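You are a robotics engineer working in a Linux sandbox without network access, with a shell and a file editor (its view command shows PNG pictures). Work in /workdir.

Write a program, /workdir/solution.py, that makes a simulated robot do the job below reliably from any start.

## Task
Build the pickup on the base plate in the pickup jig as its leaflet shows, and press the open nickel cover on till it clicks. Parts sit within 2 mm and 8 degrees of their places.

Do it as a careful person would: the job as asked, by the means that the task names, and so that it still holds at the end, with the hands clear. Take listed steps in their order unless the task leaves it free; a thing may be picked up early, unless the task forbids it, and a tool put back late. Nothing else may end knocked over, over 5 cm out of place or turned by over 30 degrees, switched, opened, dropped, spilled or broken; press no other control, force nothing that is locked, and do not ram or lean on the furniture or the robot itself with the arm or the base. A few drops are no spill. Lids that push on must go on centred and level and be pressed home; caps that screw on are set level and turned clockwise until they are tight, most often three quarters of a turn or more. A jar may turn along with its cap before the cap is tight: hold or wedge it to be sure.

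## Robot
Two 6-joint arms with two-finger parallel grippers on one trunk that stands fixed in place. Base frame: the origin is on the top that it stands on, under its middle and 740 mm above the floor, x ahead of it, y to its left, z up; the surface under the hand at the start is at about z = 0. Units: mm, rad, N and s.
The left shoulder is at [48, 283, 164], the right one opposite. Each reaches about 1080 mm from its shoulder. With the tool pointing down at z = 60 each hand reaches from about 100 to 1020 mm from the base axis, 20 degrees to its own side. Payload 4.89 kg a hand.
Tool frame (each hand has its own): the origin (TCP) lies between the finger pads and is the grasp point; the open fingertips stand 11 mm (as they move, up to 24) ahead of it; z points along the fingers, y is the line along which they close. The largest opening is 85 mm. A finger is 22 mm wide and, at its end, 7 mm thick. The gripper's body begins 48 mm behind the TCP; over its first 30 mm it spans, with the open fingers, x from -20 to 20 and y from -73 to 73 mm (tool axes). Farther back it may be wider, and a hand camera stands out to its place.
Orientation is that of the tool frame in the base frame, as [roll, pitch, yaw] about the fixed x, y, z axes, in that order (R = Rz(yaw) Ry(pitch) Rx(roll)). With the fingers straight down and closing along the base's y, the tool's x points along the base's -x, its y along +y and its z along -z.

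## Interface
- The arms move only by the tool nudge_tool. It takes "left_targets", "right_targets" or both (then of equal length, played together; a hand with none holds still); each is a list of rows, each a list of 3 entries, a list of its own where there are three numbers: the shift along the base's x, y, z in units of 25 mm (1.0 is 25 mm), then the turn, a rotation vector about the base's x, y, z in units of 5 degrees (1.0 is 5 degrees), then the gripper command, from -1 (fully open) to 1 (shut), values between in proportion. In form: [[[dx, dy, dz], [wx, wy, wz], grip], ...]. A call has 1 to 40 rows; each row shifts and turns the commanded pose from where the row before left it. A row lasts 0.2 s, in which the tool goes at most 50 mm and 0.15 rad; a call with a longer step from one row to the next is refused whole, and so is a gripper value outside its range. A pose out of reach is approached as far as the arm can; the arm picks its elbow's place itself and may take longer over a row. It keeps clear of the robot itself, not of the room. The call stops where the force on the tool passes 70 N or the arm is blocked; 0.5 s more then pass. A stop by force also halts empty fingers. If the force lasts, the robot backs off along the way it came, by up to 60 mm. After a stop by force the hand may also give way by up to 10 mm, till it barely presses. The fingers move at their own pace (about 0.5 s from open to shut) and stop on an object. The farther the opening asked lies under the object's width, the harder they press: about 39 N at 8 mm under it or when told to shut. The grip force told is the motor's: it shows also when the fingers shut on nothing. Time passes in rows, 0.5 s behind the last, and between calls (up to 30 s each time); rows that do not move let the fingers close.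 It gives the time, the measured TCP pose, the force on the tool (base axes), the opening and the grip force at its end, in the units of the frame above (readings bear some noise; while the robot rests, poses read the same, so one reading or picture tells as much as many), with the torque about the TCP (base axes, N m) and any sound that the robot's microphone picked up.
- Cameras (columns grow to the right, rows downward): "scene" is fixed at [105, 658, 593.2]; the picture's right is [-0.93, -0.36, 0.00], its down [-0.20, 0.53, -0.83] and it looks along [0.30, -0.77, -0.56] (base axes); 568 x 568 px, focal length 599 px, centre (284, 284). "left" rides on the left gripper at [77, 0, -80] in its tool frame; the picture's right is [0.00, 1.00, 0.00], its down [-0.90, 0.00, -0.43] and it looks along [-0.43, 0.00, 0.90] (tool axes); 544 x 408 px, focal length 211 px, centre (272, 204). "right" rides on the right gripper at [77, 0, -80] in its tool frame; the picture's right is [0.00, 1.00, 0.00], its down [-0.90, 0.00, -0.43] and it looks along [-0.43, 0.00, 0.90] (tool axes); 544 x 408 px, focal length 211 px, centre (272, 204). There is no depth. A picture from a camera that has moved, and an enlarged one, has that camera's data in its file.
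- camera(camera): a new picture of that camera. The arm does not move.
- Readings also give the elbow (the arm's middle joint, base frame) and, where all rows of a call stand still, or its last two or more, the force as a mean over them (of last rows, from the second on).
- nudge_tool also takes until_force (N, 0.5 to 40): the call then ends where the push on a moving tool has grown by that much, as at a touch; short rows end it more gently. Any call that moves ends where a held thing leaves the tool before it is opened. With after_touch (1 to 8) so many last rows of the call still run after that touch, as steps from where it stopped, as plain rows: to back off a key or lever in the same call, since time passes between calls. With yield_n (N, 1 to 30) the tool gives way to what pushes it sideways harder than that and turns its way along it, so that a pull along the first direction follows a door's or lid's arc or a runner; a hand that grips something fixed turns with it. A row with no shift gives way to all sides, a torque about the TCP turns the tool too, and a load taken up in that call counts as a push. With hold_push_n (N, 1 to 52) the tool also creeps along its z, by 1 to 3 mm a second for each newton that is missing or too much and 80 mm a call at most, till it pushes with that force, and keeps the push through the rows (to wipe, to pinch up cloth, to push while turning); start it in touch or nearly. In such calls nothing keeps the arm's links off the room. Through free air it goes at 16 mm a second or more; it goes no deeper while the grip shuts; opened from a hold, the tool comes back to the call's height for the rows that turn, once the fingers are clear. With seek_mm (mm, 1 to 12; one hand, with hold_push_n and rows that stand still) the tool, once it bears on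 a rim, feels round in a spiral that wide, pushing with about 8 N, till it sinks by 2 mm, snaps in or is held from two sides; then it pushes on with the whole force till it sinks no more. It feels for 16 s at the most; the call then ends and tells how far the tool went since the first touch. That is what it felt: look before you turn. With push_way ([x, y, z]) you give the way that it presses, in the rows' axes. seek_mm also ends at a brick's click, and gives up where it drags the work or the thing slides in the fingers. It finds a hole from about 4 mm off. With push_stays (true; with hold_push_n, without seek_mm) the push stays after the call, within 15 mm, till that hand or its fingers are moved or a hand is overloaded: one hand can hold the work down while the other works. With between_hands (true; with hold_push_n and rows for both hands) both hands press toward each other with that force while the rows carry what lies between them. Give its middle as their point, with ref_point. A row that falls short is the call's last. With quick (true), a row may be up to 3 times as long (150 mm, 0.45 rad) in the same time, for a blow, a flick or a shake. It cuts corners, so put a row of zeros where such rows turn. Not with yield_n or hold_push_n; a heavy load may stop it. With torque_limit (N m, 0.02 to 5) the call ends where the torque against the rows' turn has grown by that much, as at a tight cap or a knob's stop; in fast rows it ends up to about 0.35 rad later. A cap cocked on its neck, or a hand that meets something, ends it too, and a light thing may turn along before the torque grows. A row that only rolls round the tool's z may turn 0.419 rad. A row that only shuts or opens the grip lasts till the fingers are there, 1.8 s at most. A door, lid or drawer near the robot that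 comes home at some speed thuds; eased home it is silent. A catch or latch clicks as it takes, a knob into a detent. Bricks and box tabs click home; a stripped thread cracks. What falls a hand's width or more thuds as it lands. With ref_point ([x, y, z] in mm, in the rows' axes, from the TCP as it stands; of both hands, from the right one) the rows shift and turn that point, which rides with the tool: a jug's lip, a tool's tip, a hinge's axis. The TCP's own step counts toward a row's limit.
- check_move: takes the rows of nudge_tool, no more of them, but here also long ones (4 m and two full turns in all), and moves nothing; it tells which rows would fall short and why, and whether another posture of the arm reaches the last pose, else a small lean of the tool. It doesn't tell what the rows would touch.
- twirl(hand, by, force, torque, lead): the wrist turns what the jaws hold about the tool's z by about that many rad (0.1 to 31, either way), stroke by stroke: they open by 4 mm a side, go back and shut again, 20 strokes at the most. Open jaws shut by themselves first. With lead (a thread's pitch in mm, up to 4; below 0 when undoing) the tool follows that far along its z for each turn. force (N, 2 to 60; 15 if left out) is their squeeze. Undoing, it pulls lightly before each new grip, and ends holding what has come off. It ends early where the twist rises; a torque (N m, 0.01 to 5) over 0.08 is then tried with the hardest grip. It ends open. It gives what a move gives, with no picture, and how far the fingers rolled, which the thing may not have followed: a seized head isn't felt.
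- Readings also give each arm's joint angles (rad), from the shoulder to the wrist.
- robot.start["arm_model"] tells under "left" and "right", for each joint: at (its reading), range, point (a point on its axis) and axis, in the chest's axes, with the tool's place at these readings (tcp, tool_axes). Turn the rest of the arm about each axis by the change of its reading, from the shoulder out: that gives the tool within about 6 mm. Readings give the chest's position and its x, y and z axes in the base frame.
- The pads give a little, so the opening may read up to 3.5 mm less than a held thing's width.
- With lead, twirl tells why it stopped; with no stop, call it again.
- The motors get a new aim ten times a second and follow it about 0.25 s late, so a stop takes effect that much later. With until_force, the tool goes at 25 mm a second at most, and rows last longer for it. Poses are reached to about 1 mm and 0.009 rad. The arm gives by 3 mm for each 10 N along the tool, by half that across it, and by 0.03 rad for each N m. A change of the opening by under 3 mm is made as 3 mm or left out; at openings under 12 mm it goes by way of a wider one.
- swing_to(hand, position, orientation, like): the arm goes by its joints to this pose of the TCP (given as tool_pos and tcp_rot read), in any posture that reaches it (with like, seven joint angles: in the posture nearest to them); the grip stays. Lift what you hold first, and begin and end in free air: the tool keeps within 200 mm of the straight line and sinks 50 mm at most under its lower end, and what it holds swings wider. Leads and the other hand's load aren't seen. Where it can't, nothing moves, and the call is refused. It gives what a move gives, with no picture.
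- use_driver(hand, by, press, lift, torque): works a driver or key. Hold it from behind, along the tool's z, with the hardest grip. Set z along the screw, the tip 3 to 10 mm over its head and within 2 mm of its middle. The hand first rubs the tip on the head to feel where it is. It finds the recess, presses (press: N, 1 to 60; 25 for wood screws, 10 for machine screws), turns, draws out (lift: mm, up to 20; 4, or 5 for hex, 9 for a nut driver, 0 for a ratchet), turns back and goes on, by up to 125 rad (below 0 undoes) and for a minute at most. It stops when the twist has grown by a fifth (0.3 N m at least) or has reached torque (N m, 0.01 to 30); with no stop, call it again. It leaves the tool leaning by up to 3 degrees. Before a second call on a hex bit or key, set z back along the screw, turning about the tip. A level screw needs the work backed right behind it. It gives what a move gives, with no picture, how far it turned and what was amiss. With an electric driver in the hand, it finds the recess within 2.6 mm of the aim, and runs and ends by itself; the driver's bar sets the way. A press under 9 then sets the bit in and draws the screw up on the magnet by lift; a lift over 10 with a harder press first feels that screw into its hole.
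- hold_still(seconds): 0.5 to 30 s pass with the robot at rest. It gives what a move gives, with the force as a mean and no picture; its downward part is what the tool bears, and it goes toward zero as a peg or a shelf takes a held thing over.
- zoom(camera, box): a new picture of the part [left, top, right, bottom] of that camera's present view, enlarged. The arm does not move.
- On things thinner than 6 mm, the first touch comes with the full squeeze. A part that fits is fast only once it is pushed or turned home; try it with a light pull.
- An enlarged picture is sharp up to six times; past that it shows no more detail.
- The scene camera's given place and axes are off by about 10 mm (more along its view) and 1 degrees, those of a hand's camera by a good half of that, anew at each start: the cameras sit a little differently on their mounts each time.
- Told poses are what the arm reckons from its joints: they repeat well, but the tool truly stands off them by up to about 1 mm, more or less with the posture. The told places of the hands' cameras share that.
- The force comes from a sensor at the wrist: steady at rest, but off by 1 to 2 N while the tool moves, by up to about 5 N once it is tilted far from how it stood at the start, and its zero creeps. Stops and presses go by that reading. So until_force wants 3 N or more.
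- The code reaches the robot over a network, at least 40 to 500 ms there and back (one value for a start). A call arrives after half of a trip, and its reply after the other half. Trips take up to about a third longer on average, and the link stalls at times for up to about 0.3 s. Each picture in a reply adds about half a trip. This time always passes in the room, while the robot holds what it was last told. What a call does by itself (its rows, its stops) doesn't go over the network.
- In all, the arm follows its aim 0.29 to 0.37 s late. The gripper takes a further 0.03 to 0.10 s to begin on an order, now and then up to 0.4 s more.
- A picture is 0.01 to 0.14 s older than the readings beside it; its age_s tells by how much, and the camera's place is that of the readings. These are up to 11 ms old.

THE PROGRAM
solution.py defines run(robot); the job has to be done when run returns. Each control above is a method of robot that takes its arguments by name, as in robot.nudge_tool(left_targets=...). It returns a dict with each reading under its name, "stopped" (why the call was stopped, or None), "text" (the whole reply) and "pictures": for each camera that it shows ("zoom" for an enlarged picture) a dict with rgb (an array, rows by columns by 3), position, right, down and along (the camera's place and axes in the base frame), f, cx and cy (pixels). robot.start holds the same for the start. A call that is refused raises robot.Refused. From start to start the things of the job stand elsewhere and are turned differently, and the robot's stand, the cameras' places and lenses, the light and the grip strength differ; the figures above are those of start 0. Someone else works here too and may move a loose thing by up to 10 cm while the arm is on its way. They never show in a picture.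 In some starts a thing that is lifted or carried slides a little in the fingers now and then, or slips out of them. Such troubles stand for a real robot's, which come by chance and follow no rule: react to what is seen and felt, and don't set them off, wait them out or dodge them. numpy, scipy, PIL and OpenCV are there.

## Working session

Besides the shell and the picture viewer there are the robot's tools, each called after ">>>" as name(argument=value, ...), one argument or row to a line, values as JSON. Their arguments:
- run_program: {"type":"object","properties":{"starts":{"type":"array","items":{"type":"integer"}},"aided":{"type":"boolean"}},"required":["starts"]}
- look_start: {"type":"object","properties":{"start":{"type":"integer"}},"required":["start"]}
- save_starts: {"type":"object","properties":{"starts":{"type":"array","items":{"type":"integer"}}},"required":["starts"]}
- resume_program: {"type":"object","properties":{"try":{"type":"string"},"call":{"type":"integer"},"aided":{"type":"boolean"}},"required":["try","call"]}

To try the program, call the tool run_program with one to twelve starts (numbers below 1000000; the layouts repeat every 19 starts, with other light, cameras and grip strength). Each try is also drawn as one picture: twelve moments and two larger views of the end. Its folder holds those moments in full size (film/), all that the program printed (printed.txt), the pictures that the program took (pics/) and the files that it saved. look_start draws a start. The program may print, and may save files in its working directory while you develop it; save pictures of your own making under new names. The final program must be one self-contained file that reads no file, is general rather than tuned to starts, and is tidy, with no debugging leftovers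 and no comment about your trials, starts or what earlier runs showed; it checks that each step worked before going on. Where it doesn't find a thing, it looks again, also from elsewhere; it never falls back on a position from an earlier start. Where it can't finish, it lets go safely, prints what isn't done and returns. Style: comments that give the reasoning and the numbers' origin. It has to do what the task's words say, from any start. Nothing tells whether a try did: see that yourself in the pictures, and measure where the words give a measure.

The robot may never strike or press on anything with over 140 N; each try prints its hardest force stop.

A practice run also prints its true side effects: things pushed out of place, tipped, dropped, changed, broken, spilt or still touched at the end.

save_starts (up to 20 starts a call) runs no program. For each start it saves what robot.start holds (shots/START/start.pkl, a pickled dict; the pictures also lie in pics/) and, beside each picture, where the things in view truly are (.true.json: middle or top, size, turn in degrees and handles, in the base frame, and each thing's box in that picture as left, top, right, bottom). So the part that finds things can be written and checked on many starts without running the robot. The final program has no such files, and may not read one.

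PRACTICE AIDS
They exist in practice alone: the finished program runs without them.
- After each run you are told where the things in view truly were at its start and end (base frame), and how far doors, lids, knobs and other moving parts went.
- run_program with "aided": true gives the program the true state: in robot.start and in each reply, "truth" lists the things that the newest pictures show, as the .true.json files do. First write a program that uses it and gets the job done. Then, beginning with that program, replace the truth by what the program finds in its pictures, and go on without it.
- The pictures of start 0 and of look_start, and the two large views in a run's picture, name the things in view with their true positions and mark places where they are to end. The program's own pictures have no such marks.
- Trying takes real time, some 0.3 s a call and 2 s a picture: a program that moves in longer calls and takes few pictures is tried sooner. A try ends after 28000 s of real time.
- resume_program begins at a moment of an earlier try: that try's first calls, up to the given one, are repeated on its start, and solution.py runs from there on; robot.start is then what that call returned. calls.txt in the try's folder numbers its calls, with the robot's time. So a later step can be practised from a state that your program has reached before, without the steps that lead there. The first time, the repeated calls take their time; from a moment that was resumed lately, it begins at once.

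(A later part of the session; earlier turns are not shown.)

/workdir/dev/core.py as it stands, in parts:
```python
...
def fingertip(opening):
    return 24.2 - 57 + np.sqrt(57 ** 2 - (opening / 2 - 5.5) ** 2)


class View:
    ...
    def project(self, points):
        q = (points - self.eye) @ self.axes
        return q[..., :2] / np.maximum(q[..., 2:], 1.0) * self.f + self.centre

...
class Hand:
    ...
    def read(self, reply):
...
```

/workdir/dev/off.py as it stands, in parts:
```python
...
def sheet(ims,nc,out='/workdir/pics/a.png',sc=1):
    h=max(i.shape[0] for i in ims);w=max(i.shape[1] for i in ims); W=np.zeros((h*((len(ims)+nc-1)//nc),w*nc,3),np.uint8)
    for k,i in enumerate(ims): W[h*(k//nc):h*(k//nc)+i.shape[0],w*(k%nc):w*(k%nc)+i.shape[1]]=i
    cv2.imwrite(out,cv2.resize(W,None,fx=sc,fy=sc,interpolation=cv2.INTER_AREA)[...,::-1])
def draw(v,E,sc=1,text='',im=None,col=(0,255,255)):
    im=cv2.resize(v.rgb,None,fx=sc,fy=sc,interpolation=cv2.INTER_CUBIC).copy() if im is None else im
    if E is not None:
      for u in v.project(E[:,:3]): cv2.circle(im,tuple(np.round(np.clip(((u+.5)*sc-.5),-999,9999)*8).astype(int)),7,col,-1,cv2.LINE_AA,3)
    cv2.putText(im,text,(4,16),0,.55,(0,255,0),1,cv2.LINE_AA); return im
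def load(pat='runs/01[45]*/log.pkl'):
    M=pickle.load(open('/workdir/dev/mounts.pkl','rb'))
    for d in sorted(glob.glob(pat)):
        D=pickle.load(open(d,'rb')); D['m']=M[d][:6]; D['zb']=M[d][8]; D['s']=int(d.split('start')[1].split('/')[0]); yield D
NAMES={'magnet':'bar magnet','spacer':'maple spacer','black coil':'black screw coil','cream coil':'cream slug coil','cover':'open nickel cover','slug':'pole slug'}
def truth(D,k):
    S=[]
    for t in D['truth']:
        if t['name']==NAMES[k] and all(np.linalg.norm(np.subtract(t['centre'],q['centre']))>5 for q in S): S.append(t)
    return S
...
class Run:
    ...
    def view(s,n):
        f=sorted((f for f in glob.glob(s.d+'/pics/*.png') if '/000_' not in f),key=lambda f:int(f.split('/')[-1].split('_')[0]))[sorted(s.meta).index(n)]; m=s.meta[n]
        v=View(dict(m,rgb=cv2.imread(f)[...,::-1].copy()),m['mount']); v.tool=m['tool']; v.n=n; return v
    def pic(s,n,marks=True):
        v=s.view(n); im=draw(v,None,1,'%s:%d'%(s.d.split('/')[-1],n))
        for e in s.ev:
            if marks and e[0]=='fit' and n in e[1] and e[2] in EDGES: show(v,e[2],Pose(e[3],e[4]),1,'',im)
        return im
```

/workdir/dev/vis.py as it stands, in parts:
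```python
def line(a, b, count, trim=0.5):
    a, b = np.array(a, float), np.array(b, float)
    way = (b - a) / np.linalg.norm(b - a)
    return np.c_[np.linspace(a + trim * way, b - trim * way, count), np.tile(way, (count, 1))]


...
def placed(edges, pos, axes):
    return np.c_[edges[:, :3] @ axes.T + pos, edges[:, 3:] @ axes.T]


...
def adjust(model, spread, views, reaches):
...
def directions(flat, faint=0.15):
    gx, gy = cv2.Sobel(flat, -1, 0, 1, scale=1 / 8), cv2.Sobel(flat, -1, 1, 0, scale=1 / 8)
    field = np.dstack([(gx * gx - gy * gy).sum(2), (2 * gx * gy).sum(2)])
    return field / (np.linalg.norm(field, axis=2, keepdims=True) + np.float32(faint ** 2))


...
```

```bash
cd /workdir; for d in runs/021_*; do echo $d $(grep -h "CAL\|TOUCH\|END" $d/log.txt | cut -c5-100 | tr '\n' ' ' | tr -s ' ' | cut -c1-330); done; cat > /tmp/f1.py <<'E'
exec(open('/workdir/dev/off.py').read())
ims=[]
for d in ['021_start11']:
    R=Run(d)
    ns=sorted(R.meta)[-5:-1]
    ims+=[R.pic(n,False) for n in ns]
sheet(ims,2)
E
python /tmp/f1.py
```

```text
runs/021_start1 CAL P(334.70 500.08 26.17 y0.3 t0.0 s0.81) TOUCH [334.5 499. 49.6] [ 0.2 -0.2 1.7] [334.7 500.08 26.17] TOUCH2 [334.5 499. 49.6] [ 0. -0.3 1.4] TOUCH [334.8 500.3 49.6] [0.9 0.2 1.9] [334.7 500.08 26.17] TOUCH2 [334.8 500.3 49.6] [0.9 0. 1.9] END t=77 mount [-8.12 -1.24 9.06 -0.74 21.59 3.14] P(334.70 500.08 26.17 y0.3 t0.0 s0.
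runs/021_start11 CAL P(336.35 -0.03 25.83 y-0.1 t0.0 s0.81) TOUCH [337.1 0.4 49.5] [-0.4 -0.1 0.8] [336.35 -0.03 25.83] TOUCH2 [337.1 0.4 49.5] [-0.1 -0.3 0.6] TOUCH [336.8 -0.1 49.8] [0. 0. 0.7] [336.35 -0.03 25.83] TOUCH2 [336.8 -0.1 49.8] [-0.1 -0.3 0.3] END t=71 mount [-0.44 -6.07 8.05 4.64 -7.51 7.32] P(336.35 -0.03 25.83 y-0.1 t0.0 s0.81)
runs/021_start12 CAL P(334.67 0.42 25.57 y-0.0 t0.0 s0.85) TOUCH [334.6 0.3 49.2] [-0.6 0.1 -0.7] [334.67 0.42 25.57] TOUCH2 [334.6 0.3 49.2] [-0.2 0.3 -0.6] TOUCH [335.1 -0.2 49.5] [0.2 0.2 0.6] [334.67 0.42 25.57] TOUCH2 [335.1 -0.2 49.5] [0. 0.3 0.1] END t=78 mount [-1.47 -1.47 2.06 1.84 4.4 6.63] P(334.67 0.42 25.57 y-0.0 t0.0 s0.85)
runs/021_start13 CAL P(334.80 -99.93 25.81 y0.2 t0.0 s0.85) TOUCH [ 335.6 -100.1 49.5] [-0.2 0.4 0.6] [334.8 -99.93 25.81] TOUCH2 [ 335.6 -100.1 49.5] [-0.1 0.3 0.7] TOUCH [ 335.4 -100.7 49.4] [ 0.5 -0.3 0.5] [334.8 -99.93 25.81] TOUCH2 [ 335.4 -100.7 49.4] [ 0.2 -0.3 0.4] END t=72 mount [ 0.58 1.85 6. -0.88 6.27 -2.03] P(334.80 -99.93 25.81 y0
runs/021_start14 CAL P(335.65 0.31 26.64 y0.1 t0.0 s0.84) TOUCH [336.4 0.4 49.8] [0.3 0.3 0.5] [335.65 0.31 26.64] TOUCH2 [336.4 0.4 49.8] [0.4 0.4 0.5] TOUCH [336.1 0.1 49.8] [-0.2 0.5 0.6] [335.65 0.31 26.64] TOUCH2 [336.1 0.1 49.8] [0. 0.8 0.5] END t=92 mount [ 4.53 -1.94 9.2 7.73 5.95 13.43] P(335.65 0.31 26.64 y0.1 t0.0 s0.84)
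runs/021_start15 CAL P(334.48 -0.33 26.52 y-0.0 t0.0 s0.87) TOUCH [335.2 0.3 50.3] [ 0.6 -0.3 0.8] [334.48 -0.33 26.52] TOUCH2 [335.2 0.3 50.4] [ 0.3 -0.2 0.5] TOUCH [335.2 -0.1 50. ] [ 0.7 -0.6 0.8] [334.48 -0.33 26.52] TOUCH2 [335.1 -0.1 50.1] [ 0.8 -0.5 0.5] END t=75 mount [ -0.75 0.04 6.11 -10.06 10.59 -2.57] P(334.48 -0.33 26.52 y-0.0 t0.0
runs/021_start16 CAL P(335.82 0.48 26.22 y-0.0 t0.0 s0.88) TOUCH [335.7 1.1 50. ] [-0.6 -0.2 1. ] [335.82 0.48 26.22] TOUCH2 [335.7 1.1 50.1] [-0.2 -0.1 0.6] TOUCH [335.7 1.4 50. ] [-0.1 0.2 0.6] [335.82 0.48 26.22] TOUCH2 [335.6 1.4 50.1] [-0.2 0.2 0.5] END t=76 mount [ 1.41 0.83 2.81 -2.97 7. -16.15] P(335.82 0.48 26.22 y-0.0 t0.0 s0.8
runs/021_start17 CAL P(285.45 -50.98 26.83 y-0.1 t0.0 s0.84) TOUCH [285.2 -51.9 50.3] [-0.1 -0.1 1.3] [285.45 -50.98 26.83] TOUCH2 [285.2 -51.9 50.3] [-0.4 -0.1 1. ] TOUCH [284.6 -50.8 50.4] [0.2 0.2 1.1] [285.45 -50.98 26.83] TOUCH2 [284.6 -50.8 50.4] [0.5 0.1 1.4] END t=75 mount [2.83 4.51 7.45 0.67 5.51 7.72] P(285.45 -50.98 26.83 y-0.1 t0.0
runs/021_start18 CAL P(334.59 -99.20 26.34 y0.0 t0.0 s0.77) TOUCH [334.2 -99.1 49.8] [ 0.4 -0.5 1. ] [334.59 -99.2 26.34] TOUCH2 [334.2 -99.1 49.8] [ 0.7 -0.1 0.9] TOUCH [334.4 -99.3 49.6] [ 0.2 -0.1 0.9] [334.59 -99.2 26.34] TOUCH2 [334.4 -99.3 49.6] [0.5 0. 1. ] END t=93 mount [ 2.93 1.99 -6.59 -0.61 4.76 3. ] P(334.59 -99.20 26.34 y0.0 t0.0
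runs/021_start8 CAL P(334.26 -100.04 26.40 y-0.2 t0.0 s0.86) TOUCH [ 333.6 -100.7 49.8] [-0.1 -0.1 1. ] [ 334.26 -100.04 26.4 ] TOUCH2 [ 333.6 -100.7 49.9] [ 0.2 -0.1 1. ] TOUCH [334.3 -99.9 50.2] [-0.7 -0.3 0.6] [ 334.26 -100.04 26.4 ] TOUCH2 [334.3 -99.9 50.2] [-0.4 -0.3 0.4] END t=74 mount [-0.25 -5.08 6.05 1.68 -3.92 1.1 ] P(334.26 -100.04
```

View /workdir/pics/a.png

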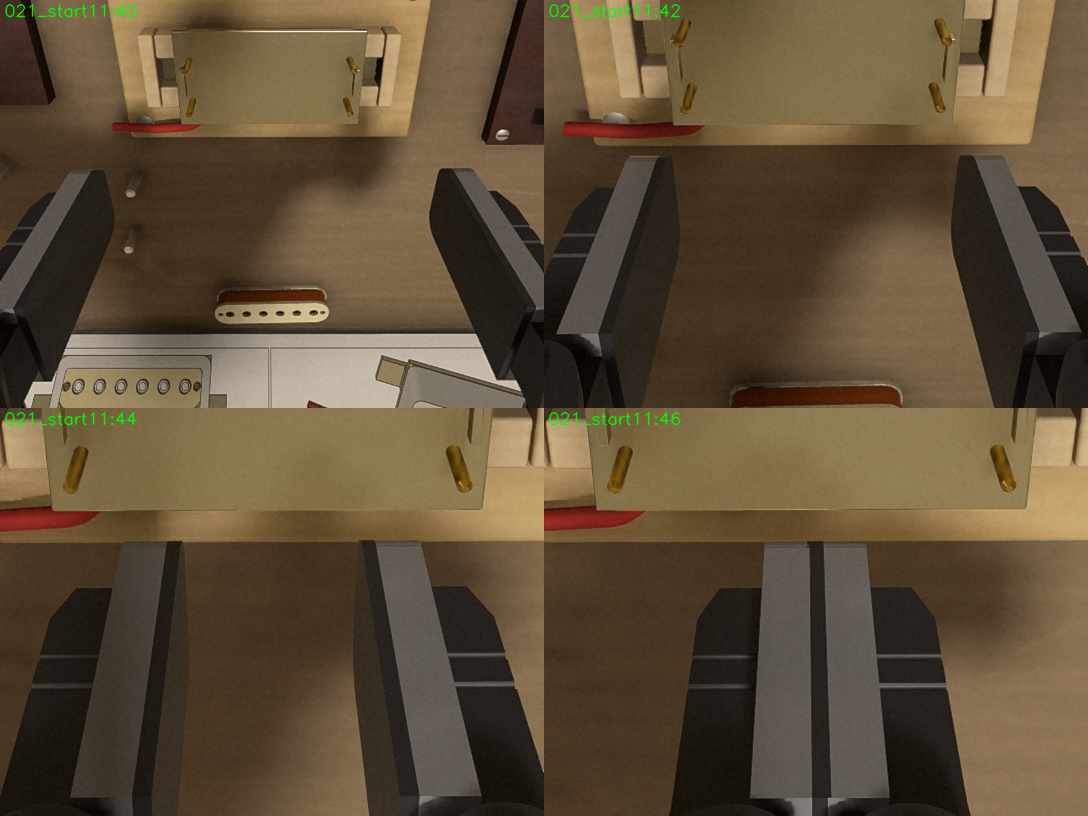

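```bash
cd /workdir; cat > /tmp/f2.py <<'E'
exec(open('/workdir/dev/off.py').read())
import os
def fe(w,p):
    t=fingertip(w); a,b,c,d=p
    E=[]
    for s in (1,-1):
        E+=[line([11,s*(w/2+a),t-35],[11,s*(w/2+a),t-8],14),line([11,s*(w/2+b),t-35],[11,s*(w/2+b),t-8],14),
            line([11,s*(w/2+1.5),t-c],[11,s*(w/2+6),t-c],8),line([11,s*(w/2+1),t-d],[11,s*(w/2+6),t-d],8)]
    return np.vstack(E)
ims=[]
for d in sorted(glob.glob('/workdir/runs/021_*')):
    R=Run(os.path.basename(d)); out=[]
    for n in sorted(R.meta)[-3:-1]:
        v=R.view(n); pos,ax,w=v.tool
        p0=np.array([1.0,6.5,37.5,4.0])
        # coarse search
        best=None
        f=directions(v.image)
        for dx in np.arange(-3,3.1,.25):
          for dy in np.arange(-3,3.1,.25):
            E=placed(fe(w,p0),pos+ax@[dx,dy,0],ax); u=v.project(E[:,:3]); al=v.project(E[:,:3]+.05*E[:,3:])-u
            z=al@[1j,1]; z=-(z/abs(z))**2
            F=cv2.remap(f,u[None,:,0].astype('f'),u[None,:,1].astype('f'),cv2.INTER_LINEAR)[0]
            s=np.mean(F[:,0]*z.real+F[:,1]*z.imag)
            if best is None or s>best[0]: best=(s,dx,dy)
        s,dx,dy=best
        x,q=adjust(lambda x,view: placed(fe(w,p0+x[2:]),pos+ax@[dx+x[0],dy+x[1],0],ax),[0,1,.5,.5,2,2],[v],(8,5,3,2))
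        p=p0+x[2:]
        out.append('w%.1f s%.2f dx%.2f dy%.2f q%.2f %s'%(w,s,dx,dy+x[1],q,p))
        if len(ims)<4: ims.append(draw(v,placed(fe(w,p),pos+ax@[dx,dy+x[1],0],ax)))
    print(d[-8:],*out, [l for l in R.log if 'CAL' in l][0][9:32])
sheet(ims,2)
E
python /tmp/f2.py
```

```text
1_start1 w20.4 s0.46 dx0.75 dy0.77 q0.98 [ 1.48  6.48 38.45  3.97] w0.0 s0.43 dx-0.25 dy0.25 q0.70 [ 1.28  6.36 37.57  3.32] P(334.70 500.08 26.17 y
_start11 w20.0 s0.51 dx-0.75 dy0.25 q0.97 [ 1.58  6.58 37.73  3.95] w0.0 s0.50 dx-1.25 dy0.32 q0.71 [ 0.78  6.72 37.56  3.52] P(336.35 -0.03 25.83 y-
_start12 w19.9 s0.50 dx0.50 dy1.75 q0.63 [ 0.92  6.   37.58  3.91] w0.0 s0.44 dx0.50 dy1.23 q0.66 [ 0.76  6.68 37.67  3.29] P(334.67 0.42 25.57 y-0
_start13 w20.3 s0.46 dx0.50 dy0.60 q0.70 [ 0.85  5.9  37.57  3.58] w0.0 s0.46 dx0.25 dy-0.06 q0.73 [ 0.8   6.66 37.5   3.25] P(334.80 -99.93 25.81 y
_start14 w20.3 s0.46 dx-0.75 dy0.23 q0.94 [ 1.6   6.67 37.54  3.38] w0.0 s0.46 dx-1.00 dy0.07 q0.82 [ 0.78  5.57 37.49  4.34] P(335.65 0.31 26.64 y0.
_start15 w20.0 s0.56 dx2.25 dy-0.34 q0.98 [ 1.56  6.52 37.6   3.98] w0.0 s0.45 dx2.00 dy-0.49 q0.89 [ 0.78  5.75 37.6   3.92] P(334.48 -0.33 26.52 y-
_start16 w20.1 s0.55 dx-0.50 dy0.50 q0.91 [ 1.46  6.44 37.63  3.85] w0.0 s0.40 dx-0.75 dy0.34 q0.80 [ 0.77  5.78 37.52  3.87] P(335.82 0.48 26.22 y-0
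_start17 w20.5 s0.52 dx-0.25 dy-0.64 q0.97 [ 1.42  6.48 37.53  3.65] w0.0 s0.42 dx-0.25 dy-0.49 q0.83 [ 0.75  5.83 37.63  3.67] P(285.45 -50.98 26.83 y
_start18 w20.3 s0.53 dx0.75 dy0.30 q0.97 [ 1.6   6.64 37.6   3.86] w0.0 s0.39 dx0.75 dy0.13 q0.71 [ 0.78  6.53 37.74  3.96] P(334.59 -99.20 26.34 y
1_start8 w20.4 s0.57 dx1.50 dy-0.01 q0.85 [ 1.48  6.47 37.56  4.01] w0.0 s0.52 dx1.25 dy-0.16 q0.71 [ 0.78  6.35 37.55  3.75] P(334.26 -100.04 26.40 
```

View /workdir/pics/a.png

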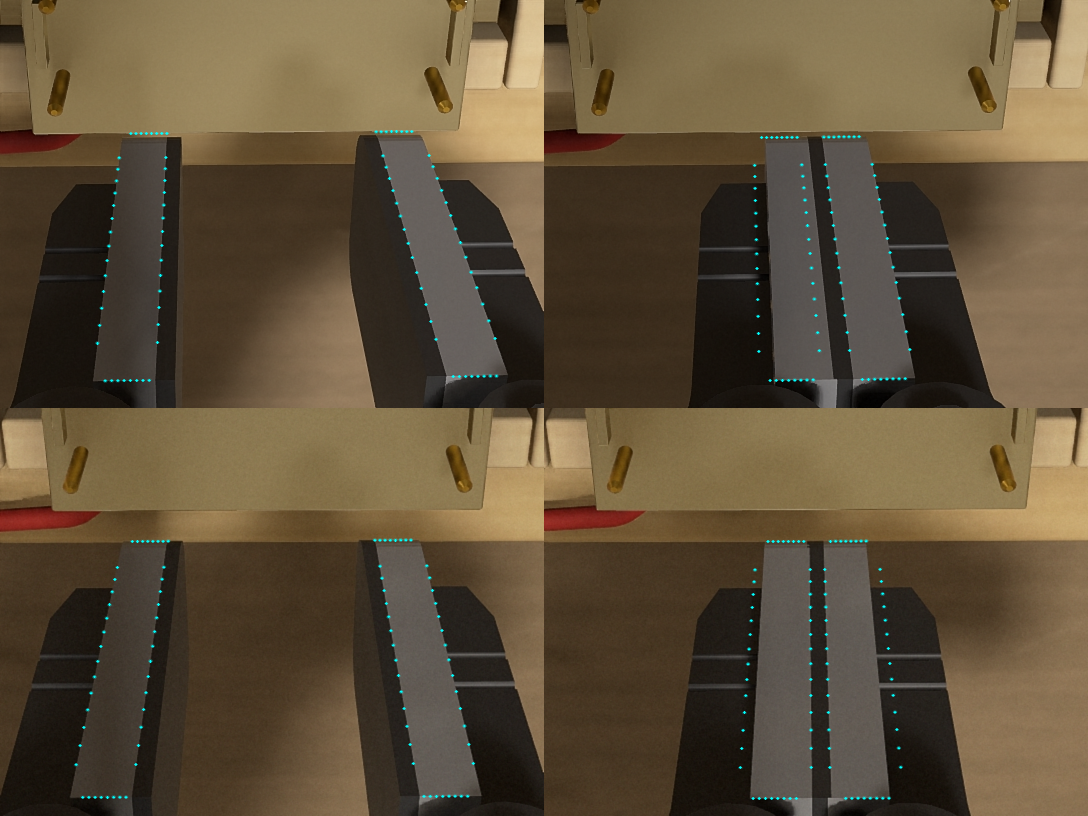

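```bash
cd /workdir
cat > /tmp/l.py <<'E'
exec(open('/workdir/dev/off.py').read())
seen={}
for D in load():
    L=D['s']%19
    if L in seen: continue
    J=np.array(D['J'][:2]); seen[L]=1
    side=min((1,-1),key=lambda s:abs(np.hypot(J[0]-60,J[1]-420*s)-580)+(s<0))
    b=np.array([60,420*side])
    P={k:[np.array(t['centre'][:2]) for t in truth(D,k)] for k in NAMES}
    allp=np.array([p for v in P.values() for p in v])
    print(L,J.round(),side,'dJ %d'%np.linalg.norm(J-b),' '.join('%s:%s'%(k[:2]+k[-1],','.join('%d'%np.linalg.norm(p-b) for p in v)) for k,v in P.items()),'rel',(allp-J).min(0).round(),(allp-J).max(0).round())
E
python /tmp/l.py | sort -n
```

```text
0 [334.   0.] 1 dJ 501 mat:359 spr:347,405 bll:458 crl:734 cor:601 slg:438,308,500,530,705,663 rel [-166. -200.] [172. 235.]
1 [334. 500.] 1 dJ 285 mat:352 spr:316,379 bll:190 crl:399 cor:471 slg:209,237,400,381,268,392 rel [-101. -251.] [ 79. 246.]
2 [334.   0.] 1 dJ 501 mat:375 spr:348,405 bll:655 crl:565 cor:684 slg:505,646,440,409,422,610 rel [-156. -225.] [140. 156.]
3 [284.  50.] -1 dJ 520 mat:662 spr:642,669 bll:549 crl:684 cor:351 slg:649,452,628,357,338,299 rel [-138. -268.] [142. 155.]
4 [334. 100.] -1 dJ 587 mat:718 spr:704,733 bll:438 crl:517 cor:688,632,622 slg:425,683,570,569,596,316 rel [-126. -257.] [136. 150.]
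5 [ 334. -100.] 1 dJ 587 mat:453 spr:429,471 bll:503 crl:440 cor:721 slg:562,706,593,812,487,524 rel [-159. -220.] [160. 152.]
6 [334.   0.] 1 dJ 501 mat:375 spr:350,405 bll:576 crl:402 cor:740 slg:539,665,596,686,379,447 rel [-185. -234.] [164. 214.]
7 [284. -50.] 1 dJ 520 mat:385 spr:361,407 bll:567 crl:553 cor:405 slg:631,614,607,533,666,710 rel [-157. -145.] [156. 150.]
8 [ 334. -100.] 1 dJ 587 mat:443 spr:429,477 bll:779 crl:602 cor:658 slg:522,531,701,588,506,617 rel [ -90. -141.] [139. 152.]
9 [284.  50.] -1 dJ 520 mat:654 spr:642,669 bll:707,798 crl:499 cor:766 slg:556,750,442,608,384,310 rel [-187. -209.] [165. 260.]
10 [334.   0.] 1 dJ 501 mat:370 spr:347,405 bll:457 crl:459 cor:641 slg:574,492,686,609,462,333 rel [-164. -212.] [155. 198.]
11 [334.   0.] 1 dJ 501 mat:365 spr:347,405 bll:623 crl:609 cor:436 slg:734,649,627,598,335,498 rel [-174. -200.] [169. 156.]
12 [334.   0.] 1 dJ 501 mat:375 spr:347,389 bll:376 crl:299 cor:454 slg:525,731,580,787,657,528 rel [-150. -265.] [171. 182.]
13 [ 334. -100.] 1 dJ 587 mat:453 spr:429,477 bll:632 crl:585 cor:782 slg:490,626,624,567,560,717 rel [-135. -166.] [159. 197.]
14 [334.   0.] 1 dJ 501 mat:368 spr:347,405 bll:346 crl:563 cor:780 slg:719,442,521,686,543,465 rel [-189. -242.] [139. 152.]
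15 [334.   0.] 1 dJ 501 mat:372 spr:347,405 bll:733 crl:522 cor:620 slg:599,569,538,662,441,397 rel [-101. -263.] [115. 155.]
16 [334.   0.] 1 dJ 501 mat:372 spr:347,405 bll:543 crl:377 cor:522 slg:507,452,653,482,697,504 rel [-169. -131.] [153. 172.]
17 [284. -50.] 1 dJ 520 mat:373 spr:361,407 bll:638 crl:509 cor:405 slg:591,579,426,462,621,616 rel [-140. -140.] [135. 154.]
18 [ 334. -100.] 1 dJ 587 mat:457 spr:428,477 bll:548 crl:603 cor:708 slg:606,633,557,716,480,694 rel [-141. -162.] [154. 152.]
```

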